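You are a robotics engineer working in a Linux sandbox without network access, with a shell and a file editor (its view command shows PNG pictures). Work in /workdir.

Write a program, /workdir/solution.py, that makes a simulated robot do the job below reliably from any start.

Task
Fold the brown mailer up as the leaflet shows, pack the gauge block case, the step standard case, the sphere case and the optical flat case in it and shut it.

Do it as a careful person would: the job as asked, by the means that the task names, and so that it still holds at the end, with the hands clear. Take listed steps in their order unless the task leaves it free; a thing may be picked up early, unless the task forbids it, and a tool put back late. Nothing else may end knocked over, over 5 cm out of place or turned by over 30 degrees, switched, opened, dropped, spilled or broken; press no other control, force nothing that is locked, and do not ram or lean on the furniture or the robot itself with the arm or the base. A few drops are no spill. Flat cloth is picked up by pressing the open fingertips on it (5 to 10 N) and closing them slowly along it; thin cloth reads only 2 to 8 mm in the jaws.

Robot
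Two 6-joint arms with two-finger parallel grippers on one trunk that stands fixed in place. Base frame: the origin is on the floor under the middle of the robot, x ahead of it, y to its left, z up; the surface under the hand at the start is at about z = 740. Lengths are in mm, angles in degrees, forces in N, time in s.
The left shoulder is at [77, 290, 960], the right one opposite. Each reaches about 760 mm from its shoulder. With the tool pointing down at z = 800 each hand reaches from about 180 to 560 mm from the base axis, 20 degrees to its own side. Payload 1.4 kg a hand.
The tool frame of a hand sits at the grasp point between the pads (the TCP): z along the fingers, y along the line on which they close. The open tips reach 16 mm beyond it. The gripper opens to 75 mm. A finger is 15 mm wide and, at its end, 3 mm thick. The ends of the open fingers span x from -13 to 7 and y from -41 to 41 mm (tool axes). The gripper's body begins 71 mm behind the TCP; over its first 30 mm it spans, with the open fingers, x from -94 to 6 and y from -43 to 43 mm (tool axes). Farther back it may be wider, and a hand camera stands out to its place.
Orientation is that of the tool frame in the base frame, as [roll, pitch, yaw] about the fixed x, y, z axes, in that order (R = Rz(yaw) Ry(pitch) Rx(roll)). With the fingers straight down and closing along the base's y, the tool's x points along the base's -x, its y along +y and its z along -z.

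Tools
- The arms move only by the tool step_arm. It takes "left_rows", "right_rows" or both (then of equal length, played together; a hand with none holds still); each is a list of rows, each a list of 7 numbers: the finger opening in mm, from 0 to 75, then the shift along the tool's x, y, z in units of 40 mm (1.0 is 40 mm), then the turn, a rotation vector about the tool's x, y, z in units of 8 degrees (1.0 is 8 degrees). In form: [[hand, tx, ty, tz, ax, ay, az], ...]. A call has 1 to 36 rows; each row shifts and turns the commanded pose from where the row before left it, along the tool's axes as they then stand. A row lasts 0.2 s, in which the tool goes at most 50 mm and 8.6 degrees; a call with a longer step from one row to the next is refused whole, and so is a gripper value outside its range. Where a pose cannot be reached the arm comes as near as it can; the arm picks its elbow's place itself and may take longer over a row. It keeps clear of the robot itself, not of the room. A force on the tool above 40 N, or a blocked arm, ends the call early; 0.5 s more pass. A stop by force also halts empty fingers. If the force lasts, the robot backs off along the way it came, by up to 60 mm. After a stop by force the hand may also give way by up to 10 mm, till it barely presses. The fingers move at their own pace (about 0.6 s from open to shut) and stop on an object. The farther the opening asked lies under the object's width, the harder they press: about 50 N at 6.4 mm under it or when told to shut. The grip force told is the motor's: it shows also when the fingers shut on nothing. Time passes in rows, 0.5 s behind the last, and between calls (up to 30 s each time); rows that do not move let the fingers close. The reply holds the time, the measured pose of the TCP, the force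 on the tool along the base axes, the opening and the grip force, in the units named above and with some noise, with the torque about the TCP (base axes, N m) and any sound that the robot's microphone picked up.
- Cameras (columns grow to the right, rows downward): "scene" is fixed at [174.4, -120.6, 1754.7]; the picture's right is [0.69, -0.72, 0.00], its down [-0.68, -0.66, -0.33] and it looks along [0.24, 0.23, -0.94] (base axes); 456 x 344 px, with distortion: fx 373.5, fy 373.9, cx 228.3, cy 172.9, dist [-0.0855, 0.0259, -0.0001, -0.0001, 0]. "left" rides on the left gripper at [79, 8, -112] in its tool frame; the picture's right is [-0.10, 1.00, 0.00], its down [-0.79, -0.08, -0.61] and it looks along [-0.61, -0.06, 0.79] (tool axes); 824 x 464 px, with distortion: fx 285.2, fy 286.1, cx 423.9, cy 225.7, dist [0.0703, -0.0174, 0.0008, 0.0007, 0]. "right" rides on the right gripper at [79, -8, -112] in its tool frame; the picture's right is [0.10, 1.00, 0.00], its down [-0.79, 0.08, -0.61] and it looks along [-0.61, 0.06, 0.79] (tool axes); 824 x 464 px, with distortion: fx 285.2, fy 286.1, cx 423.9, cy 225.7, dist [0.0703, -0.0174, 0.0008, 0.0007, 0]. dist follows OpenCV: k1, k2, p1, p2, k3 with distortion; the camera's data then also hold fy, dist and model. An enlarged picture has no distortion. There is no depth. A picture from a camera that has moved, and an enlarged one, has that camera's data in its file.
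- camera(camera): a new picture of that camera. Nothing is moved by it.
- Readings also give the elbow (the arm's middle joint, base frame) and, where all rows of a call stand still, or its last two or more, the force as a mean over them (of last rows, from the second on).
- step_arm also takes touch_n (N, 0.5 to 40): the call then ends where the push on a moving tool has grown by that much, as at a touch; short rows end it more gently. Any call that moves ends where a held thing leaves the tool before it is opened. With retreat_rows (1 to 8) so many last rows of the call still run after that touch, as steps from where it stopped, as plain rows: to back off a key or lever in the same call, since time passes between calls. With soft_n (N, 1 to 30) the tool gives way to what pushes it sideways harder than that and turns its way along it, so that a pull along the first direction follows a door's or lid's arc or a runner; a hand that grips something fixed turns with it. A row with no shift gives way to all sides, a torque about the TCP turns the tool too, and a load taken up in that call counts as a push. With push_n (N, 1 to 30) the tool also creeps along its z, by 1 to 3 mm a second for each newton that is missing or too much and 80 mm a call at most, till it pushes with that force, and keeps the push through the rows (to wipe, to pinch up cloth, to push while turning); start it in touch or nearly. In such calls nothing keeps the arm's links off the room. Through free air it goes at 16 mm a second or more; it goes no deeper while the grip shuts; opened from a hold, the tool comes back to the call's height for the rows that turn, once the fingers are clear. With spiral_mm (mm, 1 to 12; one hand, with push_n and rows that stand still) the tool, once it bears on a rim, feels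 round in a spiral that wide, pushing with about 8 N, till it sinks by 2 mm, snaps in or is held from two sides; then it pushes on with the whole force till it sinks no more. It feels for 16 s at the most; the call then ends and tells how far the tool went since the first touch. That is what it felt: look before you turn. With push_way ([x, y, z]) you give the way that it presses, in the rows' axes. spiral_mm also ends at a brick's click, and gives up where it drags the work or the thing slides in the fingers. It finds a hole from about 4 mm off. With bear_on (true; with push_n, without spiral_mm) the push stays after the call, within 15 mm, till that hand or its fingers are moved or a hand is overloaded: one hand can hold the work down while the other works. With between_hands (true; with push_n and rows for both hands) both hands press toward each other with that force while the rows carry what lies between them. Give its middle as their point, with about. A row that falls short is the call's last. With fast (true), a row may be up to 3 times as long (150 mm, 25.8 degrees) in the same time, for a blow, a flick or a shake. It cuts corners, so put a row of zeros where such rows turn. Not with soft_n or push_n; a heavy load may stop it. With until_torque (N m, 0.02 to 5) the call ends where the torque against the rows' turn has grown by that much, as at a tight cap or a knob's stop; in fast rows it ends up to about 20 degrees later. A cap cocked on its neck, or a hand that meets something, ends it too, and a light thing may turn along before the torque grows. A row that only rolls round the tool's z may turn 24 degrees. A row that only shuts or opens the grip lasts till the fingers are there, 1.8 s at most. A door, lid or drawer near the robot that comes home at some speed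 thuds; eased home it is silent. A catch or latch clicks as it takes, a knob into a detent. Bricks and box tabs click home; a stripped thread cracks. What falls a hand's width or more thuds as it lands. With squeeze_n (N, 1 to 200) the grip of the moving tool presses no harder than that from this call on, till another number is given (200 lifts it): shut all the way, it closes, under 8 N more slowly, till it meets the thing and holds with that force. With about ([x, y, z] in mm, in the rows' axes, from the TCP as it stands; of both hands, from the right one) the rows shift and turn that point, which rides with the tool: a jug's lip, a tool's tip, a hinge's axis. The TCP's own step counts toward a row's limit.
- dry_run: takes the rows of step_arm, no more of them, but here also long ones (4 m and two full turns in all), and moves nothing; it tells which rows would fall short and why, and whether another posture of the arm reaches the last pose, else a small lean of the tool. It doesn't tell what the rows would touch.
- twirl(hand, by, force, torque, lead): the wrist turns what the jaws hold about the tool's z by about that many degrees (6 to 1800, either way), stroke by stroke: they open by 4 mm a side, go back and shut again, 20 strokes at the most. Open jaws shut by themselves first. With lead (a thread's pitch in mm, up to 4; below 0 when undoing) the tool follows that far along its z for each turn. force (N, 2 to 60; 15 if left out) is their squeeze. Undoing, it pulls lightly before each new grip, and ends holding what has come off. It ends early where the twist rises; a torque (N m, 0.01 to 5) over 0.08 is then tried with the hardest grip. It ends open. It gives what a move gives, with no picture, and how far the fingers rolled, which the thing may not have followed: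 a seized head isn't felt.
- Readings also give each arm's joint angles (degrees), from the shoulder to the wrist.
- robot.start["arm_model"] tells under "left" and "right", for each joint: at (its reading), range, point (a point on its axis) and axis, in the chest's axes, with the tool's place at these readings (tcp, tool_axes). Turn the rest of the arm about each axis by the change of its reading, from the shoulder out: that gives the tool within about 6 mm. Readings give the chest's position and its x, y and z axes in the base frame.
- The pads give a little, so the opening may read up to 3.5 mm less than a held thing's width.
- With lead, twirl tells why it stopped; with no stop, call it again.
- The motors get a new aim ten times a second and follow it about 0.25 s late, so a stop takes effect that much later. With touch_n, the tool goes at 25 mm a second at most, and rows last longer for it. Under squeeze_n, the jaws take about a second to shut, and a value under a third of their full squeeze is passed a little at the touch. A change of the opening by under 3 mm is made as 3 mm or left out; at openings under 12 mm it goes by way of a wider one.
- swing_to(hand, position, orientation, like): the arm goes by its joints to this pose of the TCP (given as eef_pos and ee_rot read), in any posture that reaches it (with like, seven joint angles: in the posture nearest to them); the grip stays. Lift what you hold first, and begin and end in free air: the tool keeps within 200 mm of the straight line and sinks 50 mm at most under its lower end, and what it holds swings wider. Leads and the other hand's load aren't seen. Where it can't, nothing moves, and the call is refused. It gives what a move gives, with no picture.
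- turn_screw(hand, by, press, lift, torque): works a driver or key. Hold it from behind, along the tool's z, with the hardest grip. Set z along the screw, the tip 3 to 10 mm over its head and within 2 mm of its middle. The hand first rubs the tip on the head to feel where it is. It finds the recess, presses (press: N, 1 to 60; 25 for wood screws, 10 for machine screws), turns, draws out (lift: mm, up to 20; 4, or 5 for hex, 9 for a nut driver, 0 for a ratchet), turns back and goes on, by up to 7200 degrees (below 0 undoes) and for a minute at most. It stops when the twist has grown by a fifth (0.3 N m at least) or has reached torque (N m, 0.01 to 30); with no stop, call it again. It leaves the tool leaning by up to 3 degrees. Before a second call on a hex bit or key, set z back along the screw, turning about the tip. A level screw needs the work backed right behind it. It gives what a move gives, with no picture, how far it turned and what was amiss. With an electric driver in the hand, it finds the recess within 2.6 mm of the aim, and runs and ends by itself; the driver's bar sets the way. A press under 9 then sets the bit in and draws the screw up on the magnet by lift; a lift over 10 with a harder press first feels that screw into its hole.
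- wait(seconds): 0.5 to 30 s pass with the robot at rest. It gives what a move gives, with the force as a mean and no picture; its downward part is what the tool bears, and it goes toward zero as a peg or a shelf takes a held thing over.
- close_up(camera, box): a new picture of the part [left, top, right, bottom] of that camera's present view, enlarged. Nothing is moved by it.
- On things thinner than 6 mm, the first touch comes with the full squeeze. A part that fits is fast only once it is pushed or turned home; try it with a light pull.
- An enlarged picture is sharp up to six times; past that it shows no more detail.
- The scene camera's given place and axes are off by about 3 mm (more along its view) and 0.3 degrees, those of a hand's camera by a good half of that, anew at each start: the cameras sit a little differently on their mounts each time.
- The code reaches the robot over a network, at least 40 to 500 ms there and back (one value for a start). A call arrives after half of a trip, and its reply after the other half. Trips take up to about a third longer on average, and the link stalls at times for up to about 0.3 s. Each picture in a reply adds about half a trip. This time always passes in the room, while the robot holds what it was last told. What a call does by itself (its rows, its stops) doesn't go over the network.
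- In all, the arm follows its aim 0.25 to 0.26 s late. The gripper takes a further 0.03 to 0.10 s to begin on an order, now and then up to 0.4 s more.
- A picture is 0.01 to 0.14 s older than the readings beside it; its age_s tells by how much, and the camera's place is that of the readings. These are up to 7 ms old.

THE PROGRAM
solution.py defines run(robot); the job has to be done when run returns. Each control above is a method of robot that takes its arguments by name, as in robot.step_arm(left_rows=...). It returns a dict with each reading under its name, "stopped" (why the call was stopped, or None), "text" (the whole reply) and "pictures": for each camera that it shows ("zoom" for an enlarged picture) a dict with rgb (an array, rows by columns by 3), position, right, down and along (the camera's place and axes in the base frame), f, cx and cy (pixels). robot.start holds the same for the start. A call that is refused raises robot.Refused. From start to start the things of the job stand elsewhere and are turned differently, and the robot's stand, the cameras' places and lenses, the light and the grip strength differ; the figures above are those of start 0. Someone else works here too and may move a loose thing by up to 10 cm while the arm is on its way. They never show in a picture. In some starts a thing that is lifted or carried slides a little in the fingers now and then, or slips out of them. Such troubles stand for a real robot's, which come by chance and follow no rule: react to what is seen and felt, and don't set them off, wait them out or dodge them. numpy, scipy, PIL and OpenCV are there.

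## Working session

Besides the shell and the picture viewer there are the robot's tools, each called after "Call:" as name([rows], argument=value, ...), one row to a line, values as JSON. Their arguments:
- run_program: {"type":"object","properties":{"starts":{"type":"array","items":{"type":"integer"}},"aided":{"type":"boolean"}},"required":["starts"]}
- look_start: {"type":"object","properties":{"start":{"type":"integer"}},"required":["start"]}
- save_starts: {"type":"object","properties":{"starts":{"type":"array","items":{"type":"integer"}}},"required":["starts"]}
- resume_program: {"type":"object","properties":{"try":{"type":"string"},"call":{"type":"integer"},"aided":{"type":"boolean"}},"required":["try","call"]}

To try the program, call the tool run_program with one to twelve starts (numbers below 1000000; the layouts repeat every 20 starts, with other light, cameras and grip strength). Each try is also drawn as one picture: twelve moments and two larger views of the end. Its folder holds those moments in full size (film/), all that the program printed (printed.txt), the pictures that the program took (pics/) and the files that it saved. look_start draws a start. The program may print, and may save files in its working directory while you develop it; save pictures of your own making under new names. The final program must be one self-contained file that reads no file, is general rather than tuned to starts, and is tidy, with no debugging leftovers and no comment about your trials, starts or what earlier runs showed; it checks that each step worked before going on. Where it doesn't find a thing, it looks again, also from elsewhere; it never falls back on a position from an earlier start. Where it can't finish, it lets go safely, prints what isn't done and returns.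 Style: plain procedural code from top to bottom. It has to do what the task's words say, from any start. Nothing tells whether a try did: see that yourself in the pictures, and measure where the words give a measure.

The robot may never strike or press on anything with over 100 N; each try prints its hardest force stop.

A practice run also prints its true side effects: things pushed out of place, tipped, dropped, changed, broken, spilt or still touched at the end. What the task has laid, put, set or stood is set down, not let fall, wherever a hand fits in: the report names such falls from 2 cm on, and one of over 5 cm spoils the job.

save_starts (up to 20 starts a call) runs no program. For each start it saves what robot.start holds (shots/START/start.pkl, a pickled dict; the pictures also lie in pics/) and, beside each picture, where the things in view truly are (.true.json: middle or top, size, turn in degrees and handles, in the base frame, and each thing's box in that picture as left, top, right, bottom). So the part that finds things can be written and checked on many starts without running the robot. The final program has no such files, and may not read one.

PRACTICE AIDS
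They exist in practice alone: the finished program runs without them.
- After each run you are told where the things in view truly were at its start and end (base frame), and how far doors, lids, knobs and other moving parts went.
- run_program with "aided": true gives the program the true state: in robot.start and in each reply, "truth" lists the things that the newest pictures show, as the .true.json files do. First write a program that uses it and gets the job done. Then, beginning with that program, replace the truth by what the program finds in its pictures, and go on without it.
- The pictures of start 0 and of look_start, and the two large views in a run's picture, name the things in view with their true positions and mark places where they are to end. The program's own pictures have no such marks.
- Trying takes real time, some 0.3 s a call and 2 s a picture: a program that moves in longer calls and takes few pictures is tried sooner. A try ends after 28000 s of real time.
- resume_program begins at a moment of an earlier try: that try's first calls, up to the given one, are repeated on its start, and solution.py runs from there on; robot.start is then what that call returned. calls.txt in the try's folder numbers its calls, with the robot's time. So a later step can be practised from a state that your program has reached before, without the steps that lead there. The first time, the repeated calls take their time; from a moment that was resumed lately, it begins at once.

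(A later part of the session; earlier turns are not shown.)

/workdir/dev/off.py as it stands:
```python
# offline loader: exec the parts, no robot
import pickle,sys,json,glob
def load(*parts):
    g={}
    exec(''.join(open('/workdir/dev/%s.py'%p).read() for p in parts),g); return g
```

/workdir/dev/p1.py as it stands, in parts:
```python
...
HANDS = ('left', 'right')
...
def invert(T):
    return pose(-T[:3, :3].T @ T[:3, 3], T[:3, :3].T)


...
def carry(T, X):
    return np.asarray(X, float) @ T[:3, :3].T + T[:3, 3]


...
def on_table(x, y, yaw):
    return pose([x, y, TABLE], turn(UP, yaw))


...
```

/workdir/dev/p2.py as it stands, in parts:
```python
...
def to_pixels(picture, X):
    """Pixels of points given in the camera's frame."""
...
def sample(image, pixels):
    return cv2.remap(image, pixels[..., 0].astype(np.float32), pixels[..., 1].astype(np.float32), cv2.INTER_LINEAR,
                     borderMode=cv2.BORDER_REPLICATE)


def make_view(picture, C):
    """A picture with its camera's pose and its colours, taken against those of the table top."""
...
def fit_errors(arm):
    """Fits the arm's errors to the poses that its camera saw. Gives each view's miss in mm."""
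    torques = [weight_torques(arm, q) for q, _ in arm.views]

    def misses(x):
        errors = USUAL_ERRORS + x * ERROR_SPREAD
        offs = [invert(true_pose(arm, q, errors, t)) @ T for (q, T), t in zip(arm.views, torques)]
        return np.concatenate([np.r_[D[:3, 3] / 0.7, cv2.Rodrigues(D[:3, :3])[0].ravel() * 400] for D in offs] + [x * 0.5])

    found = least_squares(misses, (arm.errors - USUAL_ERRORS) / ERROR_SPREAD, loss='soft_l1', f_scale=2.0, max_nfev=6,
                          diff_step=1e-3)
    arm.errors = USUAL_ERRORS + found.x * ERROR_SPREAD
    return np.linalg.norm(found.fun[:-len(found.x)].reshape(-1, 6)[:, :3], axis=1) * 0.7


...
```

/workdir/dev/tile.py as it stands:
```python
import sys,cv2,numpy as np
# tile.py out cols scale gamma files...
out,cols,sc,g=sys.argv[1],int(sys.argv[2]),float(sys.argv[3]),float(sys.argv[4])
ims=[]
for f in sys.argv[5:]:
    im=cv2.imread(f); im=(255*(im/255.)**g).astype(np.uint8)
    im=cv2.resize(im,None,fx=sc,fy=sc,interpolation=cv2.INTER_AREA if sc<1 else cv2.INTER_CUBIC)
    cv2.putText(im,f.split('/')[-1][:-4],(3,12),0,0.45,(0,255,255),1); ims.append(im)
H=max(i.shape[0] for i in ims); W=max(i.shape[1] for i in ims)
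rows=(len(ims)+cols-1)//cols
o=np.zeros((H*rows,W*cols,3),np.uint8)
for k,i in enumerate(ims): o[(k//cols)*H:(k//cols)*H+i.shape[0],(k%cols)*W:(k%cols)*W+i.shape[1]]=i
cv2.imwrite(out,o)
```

Call:
run_program(starts=[1,7,14,19], aided=true)

```text
start 1: the program ran to its end; ended at 99 s after 67 calls; force stops 0; side effects: none; picture: runs/064_start1/film.png
truly, at the start (base frame, mm): brown mailer middle [343.0, 46.0, 741.0], turned -88.0 degrees; gauge block case middle [347.0, 321.0, 750.0], turned 68.0 degrees; brown mailer inside top [347.0, 46.0, 743.0], turned -88.0 degrees; step standard case middle [446.0, 356.0, 749.0], turned -26.0 degrees; sphere case middle [340.0, -231.0, 752.0], turned -42.0 degrees; optical flat case middle [547.0, -231.0, 749.0], turned 130.0 degrees; brown mailer right wall top middle [349.0, -103.0, 741.0], turned to 0.0 degrees (shut 90.0, open 0.0); brown mailer left inner wall middle [336.0, 228.0, 741.0], turned to 0.0 degrees (shut 90.0, open 0.0); brown mailer right inner wall middle [350.0, -135.0, 741.0], turned to 0.0 degrees (shut 90.0, open 0.0); brown mailer right outer wall middle [348.0, -71.0, 741.0], turned to -0.0 degrees (shut 90.0, open 0.0); brown mailer left wall top middle [338.0, 196.0, 741.0], turned to 0.0 degrees (shut 90.0, open 0.0); brown mailer right front ear middle [266.0, -65.0, 741.0], turned to -0.0 degrees (shut 90.0, open 0.0); brown mailer left outer wall middle [339.0, 164.0, 741.0], turned to -0.0 degrees (shut 90.0, open 0.0); brown mailer left back ear middle [421.0, 158.0, 741.0], turned to 0.0 degrees (shut 90.0, open 0.0); brown mailer right back ear middle [429.0, -59.0, 741.0], turned to 0.0 degrees (shut 90.0, open 0.0); brown mailer left front ear middle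 [258.0, 152.0, 741.0], turned to -0.0 degrees (shut 90.0, open 0.0)
truly, at the end (base frame, mm): brown mailer middle [343.0, 46.0, 741.0], turned -88.0 degrees; gauge block case middle [347.0, 321.0, 750.0], turned 68.0 degrees; brown mailer inside top [347.0, 46.0, 743.0], turned -88.0 degrees; step standard case middle [446.0, 356.0, 749.0], turned -26.0 degrees; sphere case middle [340.0, -231.0, 752.0], turned -42.0 degrees; optical flat case middle [547.0, -231.0, 749.0], turned 130.0 degrees; brown mailer right front ear middle [266.0, -65.0, 741.0], turned to -0.0 degrees (shut 90.0, open 0.0); brown mailer left front ear middle [258.0, 152.0, 741.0], turned to -0.0 degrees (shut 90.0, open 0.0); brown mailer left outer wall middle [339.0, 164.0, 741.0], turned to -0.0 degrees (shut 90.0, open 0.0); brown mailer right outer wall middle [348.0, -71.0, 741.0], turned to -0.0 degrees (shut 90.0, open 0.0); brown mailer left wall top middle [338.0, 196.0, 741.0], turned to 0.0 degrees (shut 90.0, open 0.0); brown mailer right wall top middle [349.0, -103.0, 741.0], turned to 0.0 degrees (shut 90.0, open 0.0); brown mailer left inner wall middle [336.0, 228.0, 741.0], turned to 0.0 degrees (shut 90.0, open 0.0); brown mailer right inner wall middle [350.0, -135.0, 741.0], turned to 0.0 degrees (shut 90.0, open 0.0); brown mailer front wall middle [261.0, 43.0, 741.0], turned to 0.0 degrees (shut 90.0, open 0.0); brown mailer left back ear middle [421.0, 158.0, 741.0], turned to 0.0 degrees (shut 90.0, open 0.0)
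truly, parts that move: brown mailer right wall top turns from 90 (shut) to 0 (open) degrees: 0 at the start, 0 to 0 on the way, 0 at the end; brown mailer left inner wall turns from 90 (shut) to 0 (open) degrees: 0 at the start, 0 to 0 on the way, 0 at the end; brown mailer right inner wall turns from 90 (shut) to 0 (open) degrees: 0 at the start, 0 to 0 on the way, 0 at the end; brown mailer right outer wall turns from 90 (shut) to 0 (open) degrees: -0 at the start, -0 to -0 on the way, -0 at the end; brown mailer left wall top turns from 90 (shut) to 0 (open) degrees: 0 at the start, 0 to 0 on the way, 0 at the end; brown mailer right front ear turns from 90 (shut) to 0 (open) degrees: -0 at the start, -0 to -0 on the way, -0 at the end; brown mailer left outer wall turns from 90 (shut) to 0 (open) degrees: -0 at the start, -0 to -0 on the way, -0 at the end; brown mailer left back ear turns from 90 (shut) to 0 (open) degrees: 0 at the start, 0 to 0 on the way, 0 at the end
left misses [0.2 0.4 0.6 0.6 0.3 0.8 0.6 0.6 0.3] errors [ 0.2 -0.5 -0.2 -2.3  0.3  0.2 -1.3 -0.1 -0.7 -0.1 -0.3 -0.   5.9 -4.2 -1.8  0.3  0.9 -0.   0.1 -0.   0.5  0.7]
right misses [1.  2.5 0.5 2.8 2.1 1.8 3.3 1.6 1.2] errors [-0.7  0.2 -0.2  0.3 -1.4  2.9 -1.3  0.7  0.  -0.   0.   0.6 -4.3 -2.  -0.6  0.1  0.6  0.3  0.1 -0.   0.5  0.7]
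  #42 calibrated [343.0, 46.0, 741.0] -88.0  
M [346.  52.] 2.0

start 7: the program ran to its end; ended at 110 s after 69 calls; force stops 0; side effects: none; picture: runs/064_start7/film.png
truly, at the start (base frame, mm): brown mailer middle [309.0, 15.0, 741.0], turned -68.0 degrees; gauge block case middle [275.0, 268.0, 750.0], turned -159.0 degrees; brown mailer inside top [312.0, 16.0, 743.0], turned -68.0 degrees; step standard case middle [410.0, 301.0, 749.0], turned -40.0 degrees; sphere case middle [494.0, -179.0, 752.0], turned 74.0 degrees; optical flat case middle [297.0, -245.0, 749.0], turned 89.0 degrees; brown mailer left back ear middle [343.0, 146.0, 741.0], turned to 0.0 degrees (shut 90.0, open 0.0); brown mailer right front ear middle [274.0, -117.0, 741.0], turned to -0.0 degrees (shut 90.0, open 0.0); brown mailer right outer wall middle [353.0, -94.0, 741.0], turned to -0.0 degrees (shut 90.0, open 0.0); brown mailer right wall top middle [365.0, -124.0, 741.0], turned to 0.0 degrees (shut 90.0, open 0.0); brown mailer left lid wing middle [424.0, 168.0, 741.0], turned to 0.0 degrees (shut 90.0, open 0.0); brown mailer right inner wall middle [377.0, -153.0, 741.0], turned to 0.0 degrees (shut 90.0, open 0.0); brown mailer left outer wall middle [264.0, 124.0, 741.0], turned to -0.0 degrees (shut 90.0, open 0.0); brown mailer left wall top middle [252.0, 153.0, 741.0], turned to 0.0 degrees (shut 90.0, open 0.0); brown mailer back wall middle [386.0, 46.0, 741.0], turned to -0.0 degrees (shut 90.0, open 0.0); brown mailer left inner wall middle [240.0, 183.0, 741.0], turned to 0.0 degrees (shut 90.0, open 0.0)
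truly, at the end (base frame, mm): brown mailer middle [309.0, 15.0, 741.0], turned -68.0 degrees; gauge block case middle [275.0, 268.0, 750.0], turned -159.0 degrees; brown mailer inside top [312.0, 16.0, 743.0], turned -68.0 degrees; step standard case middle [410.0, 301.0, 749.0], turned -40.0 degrees; sphere case middle [494.0, -179.0, 752.0], turned 74.0 degrees; optical flat case middle [297.0, -245.0, 749.0], turned 89.0 degrees; brown mailer right front ear middle [274.0, -117.0, 741.0], turned to -0.0 degrees (shut 90.0, open 0.0); brown mailer left wall top middle [252.0, 153.0, 741.0], turned to 0.0 degrees (shut 90.0, open 0.0); brown mailer left outer wall middle [264.0, 124.0, 741.0], turned to -0.0 degrees (shut 90.0, open 0.0); brown mailer left inner wall middle [240.0, 183.0, 741.0], turned to 0.0 degrees (shut 90.0, open 0.0); brown mailer left front ear middle [192.0, 84.0, 741.0], turned to -0.0 degrees (shut 90.0, open 0.0); brown mailer right outer wall middle [353.0, -94.0, 741.0], turned to -0.0 degrees (shut 90.0, open 0.0); brown mailer front wall middle [232.0, -17.0, 741.0], turned to 0.0 degrees (shut 90.0, open 0.0); brown mailer right wall top middle [365.0, -124.0, 741.0], turned to 0.0 degrees (shut 90.0, open 0.0); brown mailer left back ear middle [343.0, 146.0, 741.0], turned to 0.0 degrees (shut 90.0, open 0.0); brown mailer right inner wall middle [377.0, -153.0, 741.0], turned to 0.0 degrees (shut 90.0, open 0.0)
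truly, parts that move: brown mailer left back ear turns from 90 (shut) to 0 (open) degrees: 0 at the start, 0 to 0 on the way, 0 at the end; brown mailer right front ear turns from 90 (shut) to 0 (open) degrees: -0 at the start, -0 to -0 on the way, -0 at the end; brown mailer right outer wall turns from 90 (shut) to 0 (open) degrees: -0 at the start, -0 to -0 on the way, -0 at the end; brown mailer right wall top turns from 90 (shut) to 0 (open) degrees: 0 at the start, 0 to 0 on the way, 0 at the end; brown mailer left lid wing turns from 90 (shut) to 0 (open) degrees: 0 at the start, 0 to 0 on the way, 0 at the end; brown mailer right inner wall turns from 90 (shut) to 0 (open) degrees: 0 at the start, 0 to 0 on the way, 0 at the end; brown mailer left outer wall turns from 90 (shut) to 0 (open) degrees: -0 at the start, -0 to -0 on the way, -0 at the end; brown mailer left wall top turns from 90 (shut) to 0 (open) degrees: 0 at the start, 0 to 0 on the way, 0 at the end
left misses [0.8 0.3 0.9 0.5 0.2 0.7 0.2 0.6 0.2] errors [-0.5  0.2  0.3  0.5  2.1  1.3 -1.  -0.3 -0.5  0.  -0.1 -0.3 -8.9  1.6 -4.8 -0.1  1.4  1.3  0.1  0.   0.6  0.5]
right misses [1.1 1.9 0.6 0.2 0.8 1.1 0.7 0.5 0.5 1. ] errors [ -0.6   0.1  -0.1   2.1   1.    2.9  -1.   -0.    0.2  -0.1  -0.2   0.7 -12.6  -7.   -0.7   0.1   1.3  -0.5   0.1  -0.    0.5   0.7]
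  #44 calibrated [309.0, 15.0, 741.0] -68.0  
M [314.  20.] 21.999999999999996

start 14: the program ran to its end; ended at 111 s after 59 calls; force stops 0; side effects: none; picture: runs/064_start14/film.png
truly, at the start (base frame, mm): brown mailer middle [460.0, 93.0, 741.0], turned -114.0 degrees; gauge block case middle [487.0, 339.0, 750.0], turned -145.0 degrees; brown mailer inside top [464.0, 91.0, 743.0], turned -114.0 degrees; step standard case middle [396.0, 322.0, 749.0], turned 56.0 degrees; sphere case middle [484.0, -133.0, 752.0], turned -13.0 degrees; optical flat case middle [408.0, -203.0, 749.0], turned -7.0 degrees; brown mailer right front ear middle [341.0, 27.0, 741.0], turned to -0.0 degrees (shut 90.0, open 0.0); brown mailer right inner wall middle [385.0, -73.0, 741.0], turned to 0.0 degrees (shut 90.0, open 0.0); brown mailer right wall top middle [398.0, -44.0, 741.0], turned to 0.0 degrees (shut 90.0, open 0.0); brown mailer right outer wall middle [412.0, -14.0, 741.0], turned to -0.0 degrees (shut 90.0, open 0.0); brown mailer left front ear middle [430.0, 225.0, 741.0], turned to -0.0 degrees (shut 90.0, open 0.0); brown mailer front wall middle [385.0, 127.0, 741.0], turned to 0.0 degrees (shut 90.0, open 0.0); brown mailer left outer wall middle [508.0, 200.0, 741.0], turned to -0.0 degrees (shut 90.0, open 0.0); brown mailer right back ear middle [490.0, -40.0, 741.0], turned to 0.0 degrees (shut 90.0, open 0.0); brown mailer left wall top middle [522.0, 229.0, 741.0], turned to 0.0 degrees (shut 90.0, open 0.0); brown mailer left inner wall middle [535.0, 258.0, 741.0], turned to 0.0 degrees (shut 90.0, open 0.0)
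truly, at the end (base frame, mm): brown mailer middle [460.0, 93.0, 741.0], turned -114.0 degrees; gauge block case middle [487.0, 339.0, 750.0], turned -145.0 degrees; brown mailer inside top [464.0, 91.0, 743.0], turned -114.0 degrees; step standard case middle [396.0, 322.0, 749.0], turned 56.0 degrees; sphere case middle [484.0, -133.0, 752.0], turned -13.0 degrees; optical flat case middle [408.0, -203.0, 749.0], turned -7.0 degrees; brown mailer left front ear middle [430.0, 225.0, 741.0], turned to -0.0 degrees (shut 90.0, open 0.0); brown mailer right wall top middle [398.0, -44.0, 741.0], turned to 0.0 degrees (shut 90.0, open 0.0); brown mailer right outer wall middle [412.0, -14.0, 741.0], turned to -0.0 degrees (shut 90.0, open 0.0); brown mailer right inner wall middle [385.0, -73.0, 741.0], turned to 0.0 degrees (shut 90.0, open 0.0); brown mailer right front ear middle [341.0, 27.0, 741.0], turned to -0.0 degrees (shut 90.0, open 0.0); brown mailer left outer wall middle [508.0, 200.0, 741.0], turned to -0.0 degrees (shut 90.0, open 0.0); brown mailer front wall middle [385.0, 127.0, 741.0], turned to 0.0 degrees (shut 90.0, open 0.0); brown mailer left wall top middle [522.0, 229.0, 741.0], turned to 0.0 degrees (shut 90.0, open 0.0); brown mailer right back ear middle [490.0, -40.0, 741.0], turned to 0.0 degrees (shut 90.0, open 0.0); brown mailer left inner wall middle [535.0, 258.0, 741.0], turned to 0.0 degrees (shut 90.0, open 0.0)
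truly, parts that move: brown mailer right front ear turns from 90 (shut) to 0 (open) degrees: -0 at the start, -0 to -0 on the way, -0 at the end; brown mailer right inner wall turns from 90 (shut) to 0 (open) degrees: 0 at the start, 0 to 0 on the way, 0 at the end; brown mailer right wall top turns from 90 (shut) to 0 (open) degrees: 0 at the start, 0 to 0 on the way, 0 at the end; brown mailer right outer wall turns from 90 (shut) to 0 (open) degrees: -0 at the start, -0 to -0 on the way, -0 at the end; brown mailer left front ear turns from 90 (shut) to 0 (open) degrees: -0 at the start, -0 to -0 on the way, -0 at the end; brown mailer front wall turns from 90 (shut) to 0 (open) degrees: 0 at the start, 0 to 0 on the way, 0 at the end; brown mailer left outer wall turns from 90 (shut) to 0 (open) degrees: -0 at the start, -0 to -0 on the way, -0 at the end; brown mailer right back ear turns from 90 (shut) to 0 (open) degrees: 0 at the start, 0 to 0 on the way, 0 at the end
left misses [0.5 0.4 0.7 0.6 0.3 0.6 0.8 0.4] errors [-0.4  0.  -0.2  2.9  1.3  1.1  0.7 -1.1 -0.5 -0.1 -0.3 -0.1 -6.3  2.3 -3.5  0.6  1.3  0.5  0.1  0.   0.7  0.6]
right misses [0.7 1.2 0.9 0.5 0.8 0.4 0.3] errors [ 0.1 -0.1  0.5  1.4  0.8  0.9  0.7 -0.2  1.1  0.  -0.1  0.3 -4.8 -2.8 -2.5  0.3  1.4 -0.5  0.   0.   0.5  0.5]
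  #34 calibrated [460.0, 93.0, 741.0] -114.0  
M [454.  96.] -24.000000000000004

start 19: the program ran to its end; ended at 104 s after 67 calls; force stops 0; side effects: none; picture: runs/064_start19/film.png
truly, at the start (base frame, mm): brown mailer middle [413.0, -35.0, 741.0], turned -73.0 degrees; gauge block case middle [338.0, 291.0, 750.0], turned -151.0 degrees; brown mailer inside top [417.0, -33.0, 743.0], turned -73.0 degrees; step standard case middle [512.0, 287.0, 749.0], turned 95.0 degrees; sphere case middle [336.0, -367.0, 752.0], turned 172.0 degrees; optical flat case middle [591.0, -293.0, 749.0], turned -133.0 degrees; brown mailer right front ear middle [366.0, -162.0, 741.0], turned to -0.0 degrees (shut 90.0, open 0.0); brown mailer left inner wall middle [361.0, 139.0, 741.0], turned to 0.0 degrees (shut 90.0, open 0.0); brown mailer left wall top middle [371.0, 109.0, 741.0], turned to 0.0 degrees (shut 90.0, open 0.0); brown mailer left front ear middle [304.0, 46.0, 741.0], turned to -0.0 degrees (shut 90.0, open 0.0); brown mailer left outer wall middle [380.0, 78.0, 741.0], turned to -0.0 degrees (shut 90.0, open 0.0); brown mailer right wall top middle [456.0, -178.0, 741.0], turned to 0.0 degrees (shut 90.0, open 0.0); brown mailer right outer wall middle [447.0, -147.0, 741.0], turned to -0.0 degrees (shut 90.0, open 0.0); brown mailer right inner wall middle [465.0, -209.0, 741.0], turned to 0.0 degrees (shut 90.0, open 0.0); brown mailer front wall middle [334.0, -58.0, 741.0], turned to 0.0 degrees (shut 90.0, open 0.0); brown mailer left back ear middle [461.0, 93.0, 741.0], turned to 0.0 degrees (shut 90.0, open 0.0)
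truly, at the end (base frame, mm): brown mailer middle [413.0, -35.0, 741.0], turned -73.0 degrees; gauge block case middle [338.0, 291.0, 750.0], turned -151.0 degrees; brown mailer inside top [417.0, -33.0, 743.0], turned -73.0 degrees; step standard case middle [512.0, 287.0, 749.0], turned 95.0 degrees; sphere case middle [336.0, -367.0, 752.0], turned 172.0 degrees; optical flat case middle [591.0, -293.0, 749.0], turned -133.0 degrees; brown mailer right front ear middle [366.0, -162.0, 741.0], turned to -0.0 degrees (shut 90.0, open 0.0); brown mailer left wall top middle [371.0, 109.0, 741.0], turned to 0.0 degrees (shut 90.0, open 0.0); brown mailer left outer wall middle [380.0, 78.0, 741.0], turned to -0.0 degrees (shut 90.0, open 0.0); brown mailer left inner wall middle [361.0, 139.0, 741.0], turned to 0.0 degrees (shut 90.0, open 0.0); brown mailer left front ear middle [304.0, 46.0, 741.0], turned to -0.0 degrees (shut 90.0, open 0.0); brown mailer right outer wall middle [447.0, -147.0, 741.0], turned to -0.0 degrees (shut 90.0, open 0.0); brown mailer right wall top middle [456.0, -178.0, 741.0], turned to 0.0 degrees (shut 90.0, open 0.0); brown mailer right inner wall middle [465.0, -209.0, 741.0], turned to 0.0 degrees (shut 90.0, open 0.0); brown mailer front wall middle [334.0, -58.0, 741.0], turned to 0.0 degrees (shut 90.0, open 0.0); brown mailer left back ear middle [461.0, 93.0, 741.0], turned to 0.0 degrees (shut 90.0, open 0.0)
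truly, parts that move: brown mailer right front ear turns from 90 (shut) to 0 (open) degrees: -0 at the start, -0 to -0 on the way, -0 at the end; brown mailer left inner wall turns from 90 (shut) to 0 (open) degrees: 0 at the start, 0 to 0 on the way, 0 at the end; brown mailer left wall top turns from 90 (shut) to 0 (open) degrees: 0 at the start, 0 to 0 on the way, 0 at the end; brown mailer left front ear turns from 90 (shut) to 0 (open) degrees: -0 at the start, -0 to -0 on the way, -0 at the end; brown mailer left outer wall turns from 90 (shut) to 0 (open) degrees: -0 at the start, -0 to -0 on the way, -0 at the end; brown mailer right wall top turns from 90 (shut) to 0 (open) degrees: 0 at the start, 0 to 0 on the way, 0 at the end; brown mailer right outer wall turns from 90 (shut) to 0 (open) degrees: -0 at the start, -0 to -0 on the way, -0 at the end; brown mailer right inner wall turns from 90 (shut) to 0 (open) degrees: 0 at the start, 0 to 0 on the way, 0 at the end
left misses [0.8 0.4 0.7 0.5 0.4 0.7 0.2 0.4 0.4] errors [ -1.8  -0.4   0.2   2.9  -0.3   1.5  -0.3  -0.2  -1.4  -0.1  -0.2  -0.3 -12.4  -3.7   1.1  -0.1   1.1   2.3   0.    0.    0.5   0.6]
right misses [0.4 2.4 0.6 2.2 1.4 1.4 0.5 1.  0.7] errors [-0.3  0.1 -0.5  1.2 -0.2 -0.2 -0.5  0.5  0.   0.  -0.  -0.1 -9.5 -9.4 -1.   0.3  0.7  0.7  0.1 -0.   0.5  0.7]
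  #42 calibrated [413.0, -35.0, 741.0] -73.0  
M [418. -24.] 16.0
```

```bash
cd /workdir; cat > dev/data.py <<'E'
import sys; sys.path.insert(0,'/workdir/dev')
from off import *
import numpy as np,cv2,os
def views_of(run):
    d=glob.glob('/workdir/runs/%s*'%run)[0]; log=pickle.load(open(d+'/views.pkl','rb'))
    pics=[(f,json.load(open(f))) for f in sorted(glob.glob(d+'/pics/*.json'),key=lambda f:int(os.path.basename(f).split('_')[0])) if '.true' not in f]
    k=0; first={}
    for f,j in pics:
        if 'dist' in j: first.setdefault(f.split('_')[-1][:-5],j)
    for e in log:
        while k<len(pics) and not (np.allclose(pics[k][1]['position'],e['position']) and not os.path.basename(pics[k][0]).startswith('000')): k+=1
        if k==len(pics): print('no picture for',e['count']); break
        f,j=pics[k]; k+=1
        e['file']=f[:-5]+'.png'; e['json']=j
    return [e for e in log if 'file' in e]
def picture_of(e):
    p=dict(e['json']); p['rgb']=cv2.imread(e['file'])[...,::-1].copy(); return p
E
python3 - <<'E'
import sys; sys.path.insert(0,'/workdir/dev')
from data import *
globals().update(load('p1','p2','p4','p6','dbg','geo'))
import time
for s in (1,7,14,19):
    ck=glob.glob('runs/064_start%d/ck_*.pkl'%s)[0]; st=pickle.load(open(ck,'rb'))[1]
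    for h in HANDS:
        arm=st['arms'][h]; t=time.time()
        for k in range(4): m=fit_errors(arm)
        print(s,h,m.round(1),arm.errors[:18].round(1),arm.errors[18:].round(2).tolist(),'%.1fs'%(time.time()-t))
L=views_of('064_start14'); print([(e['tag'],os.path.basename(e['file'])) for e in L if e['tag']!='calib']); print(L[5]['json'])
E
python3 dev/tile.py pics/t.png 3 0.66 0.8 $(python3 -c "
import sys; sys.path.insert(0,'/workdir/dev')
from data import *
print(*[e['file'] for e in views_of('064_start14') if e['tag']!='calib'][:12])")
```

```text
1 left [0.1 0.5 0.6 0.5 0.4 0.7 0.6 0.5 0.4] [ 0.2 -0.2 -0.1 -2.5  0.3  0.2 -1.3  0.  -0.4 -0.1 -0.3 -0.1  6.3 -4.4 -3.2  0.3  0.9 -0. ] [0.05, -0.01, 0.45, 0.7] 0.9s
1 right [0.5 0.5 0.9 0.4 0.3 0.8 0.3 0.6 0.4] [-0.7 -0.5  0.1  1.  -1.4  3.6 -2.1  2.3  1.4 -0.1 -0.2  0.4 -8.2 -3.5  0.5  0.   1.  -0.2] [0.06, 0.01, 0.41, 0.53] 0.8s
7 left [0.8 0.3 0.9 0.5 0.2 0.7 0.2 0.6 0.2] [-0.5  0.2  0.3  0.5  2.1  1.3 -1.  -0.3 -0.5  0.  -0.1 -0.3 -8.9  1.6 -4.8 -0.1  1.4  1.3] [0.05, 0.0, 0.56, 0.53] 0.5s
7 right [0.4 0.6 0.7 0.2 0.5 0.8 0.4 0.5 0.5 0.3] [ -0.4   0.4   0.4   1.9   1.    3.1  -0.4   0.5  -0.4  -0.1  -0.1   0.6 -16.5  -8.9  -4.8  -0.3   1.7  -0.5] [0.06, -0.01, 0.53, 0.57] 0.9s
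14 left [0.5 0.4 0.7 0.6 0.3 0.6 0.8 0.4] [-0.4  0.  -0.2  2.9  1.3  1.1  0.7 -1.1 -0.5 -0.1 -0.3 -0.1 -6.3  2.3 -3.5  0.6  1.3  0.5] [0.08, 0.01, 0.69, 0.6] 0.5s
14 right [0.7 1.2 0.9 0.5 0.8 0.4 0.3] [ 0.1 -0.1  0.5  1.4  0.8  0.9  0.7 -0.2  1.1  0.  -0.1  0.3 -4.8 -2.8 -2.5  0.3  1.4 -0.5] [0.05, 0.0, 0.54, 0.47] 0.4s
19 left [0.8 0.4 0.6 0.5 0.4 0.7 0.2 0.4 0.5] [ -1.8  -0.4   0.2   2.8  -0.2   1.5  -0.4  -0.1  -1.3  -0.1  -0.2  -0.3 -12.1  -3.8   0.6  -0.1   1.    2.3] [0.05, 0.0, 0.52, 0.57] 0.5s
19 right [0.7 0.6 0.6 1.4 0.3 0.6 0.5 1.5 0.5] [ -0.3   0.5  -0.2   1.4  -0.    0.1   0.2   1.1  -1.6  -0.   -0.   -0.2 -14.4 -12.8  -4.1  -0.3   1.6   0.5] [0.07, 0.0, 0.54, 0.53] 1.1s
[('over', '046_left.png'), ('over', '047_right.png'), ('over', '049_left.png'), ('over', '050_right.png'), ('over', '053_left.png'), ('over', '054_right.png'), ('close', '057_left.png'), ('close', '061_right.png'), ('close', '065_left.png'), ('close', '069_right.png'), ('mailer', '073_left.png'), ('mailer', '074_right.png'), ('mailer', '075_scene.png')]
{'position': [327.3, 159.4, 925.7], 'right': [0.6439, 0.733, -0.2193], 'down': [0.4293, -0.1089, 0.8966], 'along': [0.6333, -0.6715, -0.3848], 'f': 285.2, 'cx': 423.9, 'cy': 225.7, 'fy': 286.1, 'dist': [0.0703, -0.0174, 0.0008, 0.0007, 0], 'model': 'radial', 'age_s': 0.119}
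```

View /workdir/pics/t.png

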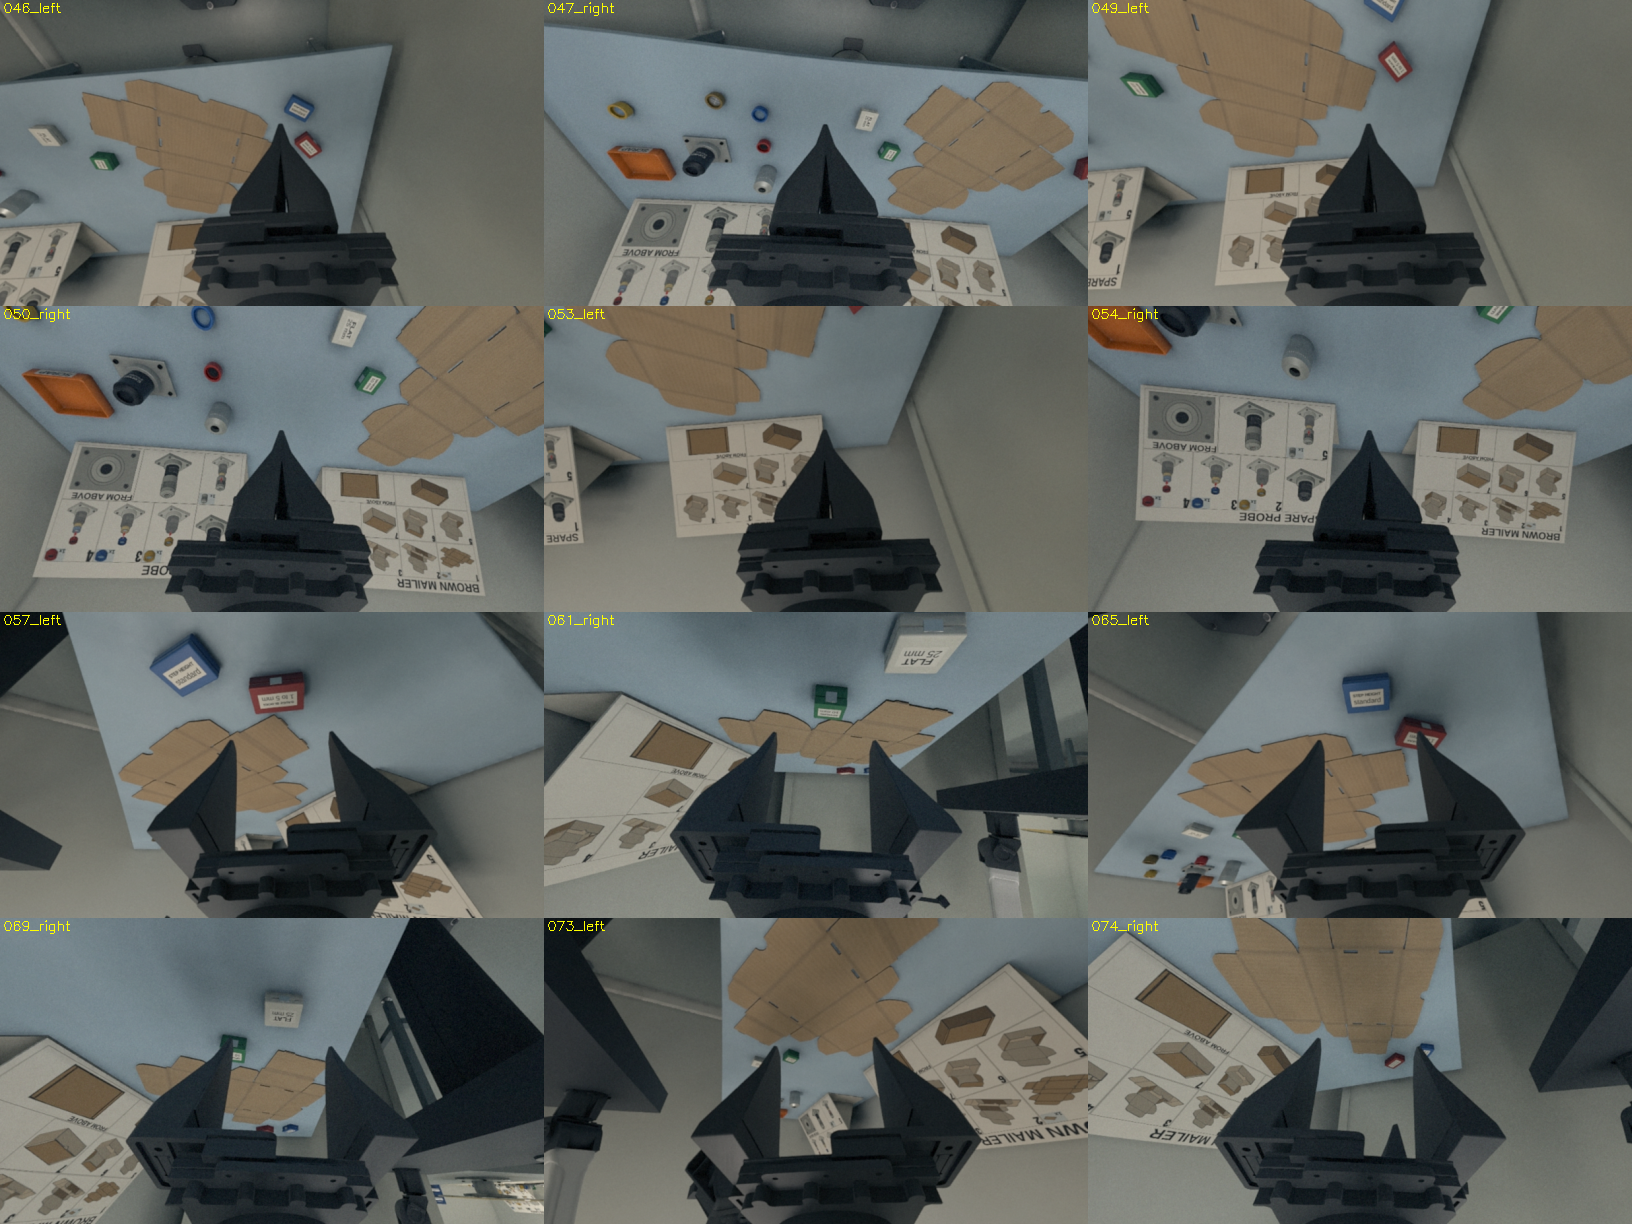

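```bash
cd /workdir; sed -i 's/max_nfev=6,/max_nfev=30,/' dev/p2.py; python3 - <<'E'
import sys; sys.path.insert(0,'/workdir/dev')
from data import *
globals().update(load('p1','p2'))
np.set_printoptions(precision=2,suppress=True,linewidth=200)
from collections import defaultdict
S=defaultdict(list)
for s in (1,7,14,19):
    L=views_of('064_start%d'%s)
    known={}
    for e in L: known.update(e['truth'])
    m=known['brown mailer']; D=L[-1]['M']@invert(on_table(*m['centre'][:2],m['yaw']+90))
    for cam in HANDS:
        raw=[]
        for e in L:
            if e['camera']!=cam: continue
            p=picture_of(e); v=make_view(p,e['C']); lg=np.log(cv2.GaussianBlur(p['rgb'].astype(np.float32),(0,0),.8)+2)
            raw.append([(lg[...,0]-lg[...,2]-v.warm)[9,9],(lg[...,1]-(lg[...,0]+lg[...,2])/2-v.green)[9,9],(np.exp(lg).mean(2)/v.light)[9,9]])
            if e['tag']=='close':
                for n,t in known.items():
                    if n.endswith('case'):
                        F=invert(e['C'])@D@on_table(*t['centre'][:2],t['yaw']); a,b,h=t['size']
                        c=carry(F,(0,0,h))
                        if abs(c[0]/c[2])<.15 and c[2]<260 and c[1]/c[2]<-.2:
                            cam_=invert(F)[:3,3]
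                            for k,X in (('label',[(x,y,h) for x in (-8,0,8) for y in (-8,0,8)]),('border',[(x*(a/2-3),y*(b/2-3),h) for x in (-1,1) for y in (-1,1)]),('side',[(x,np.sign(cam_[1])*b/2,z) for x in (-12,12) for z in (6,12)])):
                                px=to_pixels(p,carry(F,X))[None]; S[n[:6],k].append([np.median(sample(i,px)) for i in (v.warm,v.green,v.light)])
            if e['tag']=='over' and len(S['wall'])<40:
                px=to_pixels(p,carry(invert(e['C'])@e['M'],[(x,y,3) for x in (-30,30,150) for y in (-50,0,50)]))
                px=px[(px>0).all(1)&(px<(824,464)).all(1)]
                if len(px): S['card'].append([np.median(sample(i,px[None])) for i in (v.warm,v.green,v.light)])
                if cam=='left': S['wall'].append([np.median(i[300:400,740:800]) for i in (v.warm,v.green,v.light)])
        raw=np.array(raw); print(s,cam,'table',raw.mean(0),'min',raw.min(0),'max',raw.max(0))
for k,v in S.items(): v=np.array(v); print(k,len(v),'med',np.median(v,0),'min',v.min(0),'max',v.max(0))
E
```

```text
1 left table [ -0.33   0.06 108.26] min [-0.37  0.06 94.69] max [ -0.07   0.07 121.64]
1 right table [-0.31  0.05 85.29] min [-0.33  0.05 70.48] max [-0.11  0.07 91.81]
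7 left table [ -0.27   0.05 108.68] min [ -0.3    0.04 100.33] max [ -0.02   0.05 118.29]
7 right table [-0.29  0.08 96.27] min [-0.31  0.07 88.65] max [ -0.02   0.08 108.16]
14 left table [ -0.14   0.04 103.13] min [-0.16  0.04 92.74] max [ -0.13   0.05 115.71]
14 right table [ -0.19   0.05 107.87] min [-0.22  0.04 80.64] max [  0.02   0.06 115.9 ]
19 left table [ -0.24   0.06 102.99] min [-0.27  0.05 95.2 ] max [ -0.     0.06 112.1 ]
19 right table [ -0.23   0.05 119.47] min [ -0.26   0.04 106.73] max [  0.05   0.05 132.18]
wall 12 med [0.26 0.02 0.81] min [0.24 0.01 0.7 ] max [0.28 0.03 0.92]
card 22 med [0.66 0.01 0.83] min [0.65 0.01 0.77] max [0.68 0.02 0.87]
('gauge ', 'label') 4 med [ 0.31 -0.02  0.94] min [ 0.29 -0.03  0.83] max [ 0.34 -0.01  1.17]
('gauge ', 'border') 4 med [ 0.73 -0.35  0.46] min [ 0.44 -0.41  0.4 ] max [ 0.85 -0.21  0.61]
('gauge ', 'side') 4 med [ 0.13 -0.28  0.19] min [-0.11 -0.32  0.14] max [ 0.35 -0.21  0.23]
('step s', 'label') 4 med [ 0.27 -0.01  0.93] min [ 0.22 -0.02  0.72] max [0.29 0.   1.13]
('step s', 'border') 4 med [-0.62  0.02  0.5 ] min [-0.87 -0.02  0.47] max [-0.36  0.04  0.68]
('step s', 'side') 4 med [-1.2   0.09  0.29] min [-1.3   0.05  0.28] max [-1.03  0.12  0.36]
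('sphere', 'label') 4 med [ 0.29 -0.01  1.03] min [ 0.28 -0.01  0.82] max [0.31 0.01 1.1 ]
('sphere', 'border') 4 med [-0.2   0.39  0.43] min [-0.22  0.33  0.42] max [-0.18  0.46  0.46]
('sphere', 'side') 4 med [-0.68  0.55  0.26] min [-0.74  0.01  0.22] max [-0.06  0.6   0.65]
('optica', 'label') 4 med [ 0.29 -0.01  1.03] min [ 0.29 -0.01  0.94] max [0.32 0.   1.15]
('optica', 'border') 4 med [ 0.26 -0.    1.07] min [ 0.16 -0.    1.03] max [0.27 0.   1.13]
('optica', 'side') 4 med [0.12 0.02 0.55] min [0.05 0.01 0.51] max [0.14 0.03 0.66]
```

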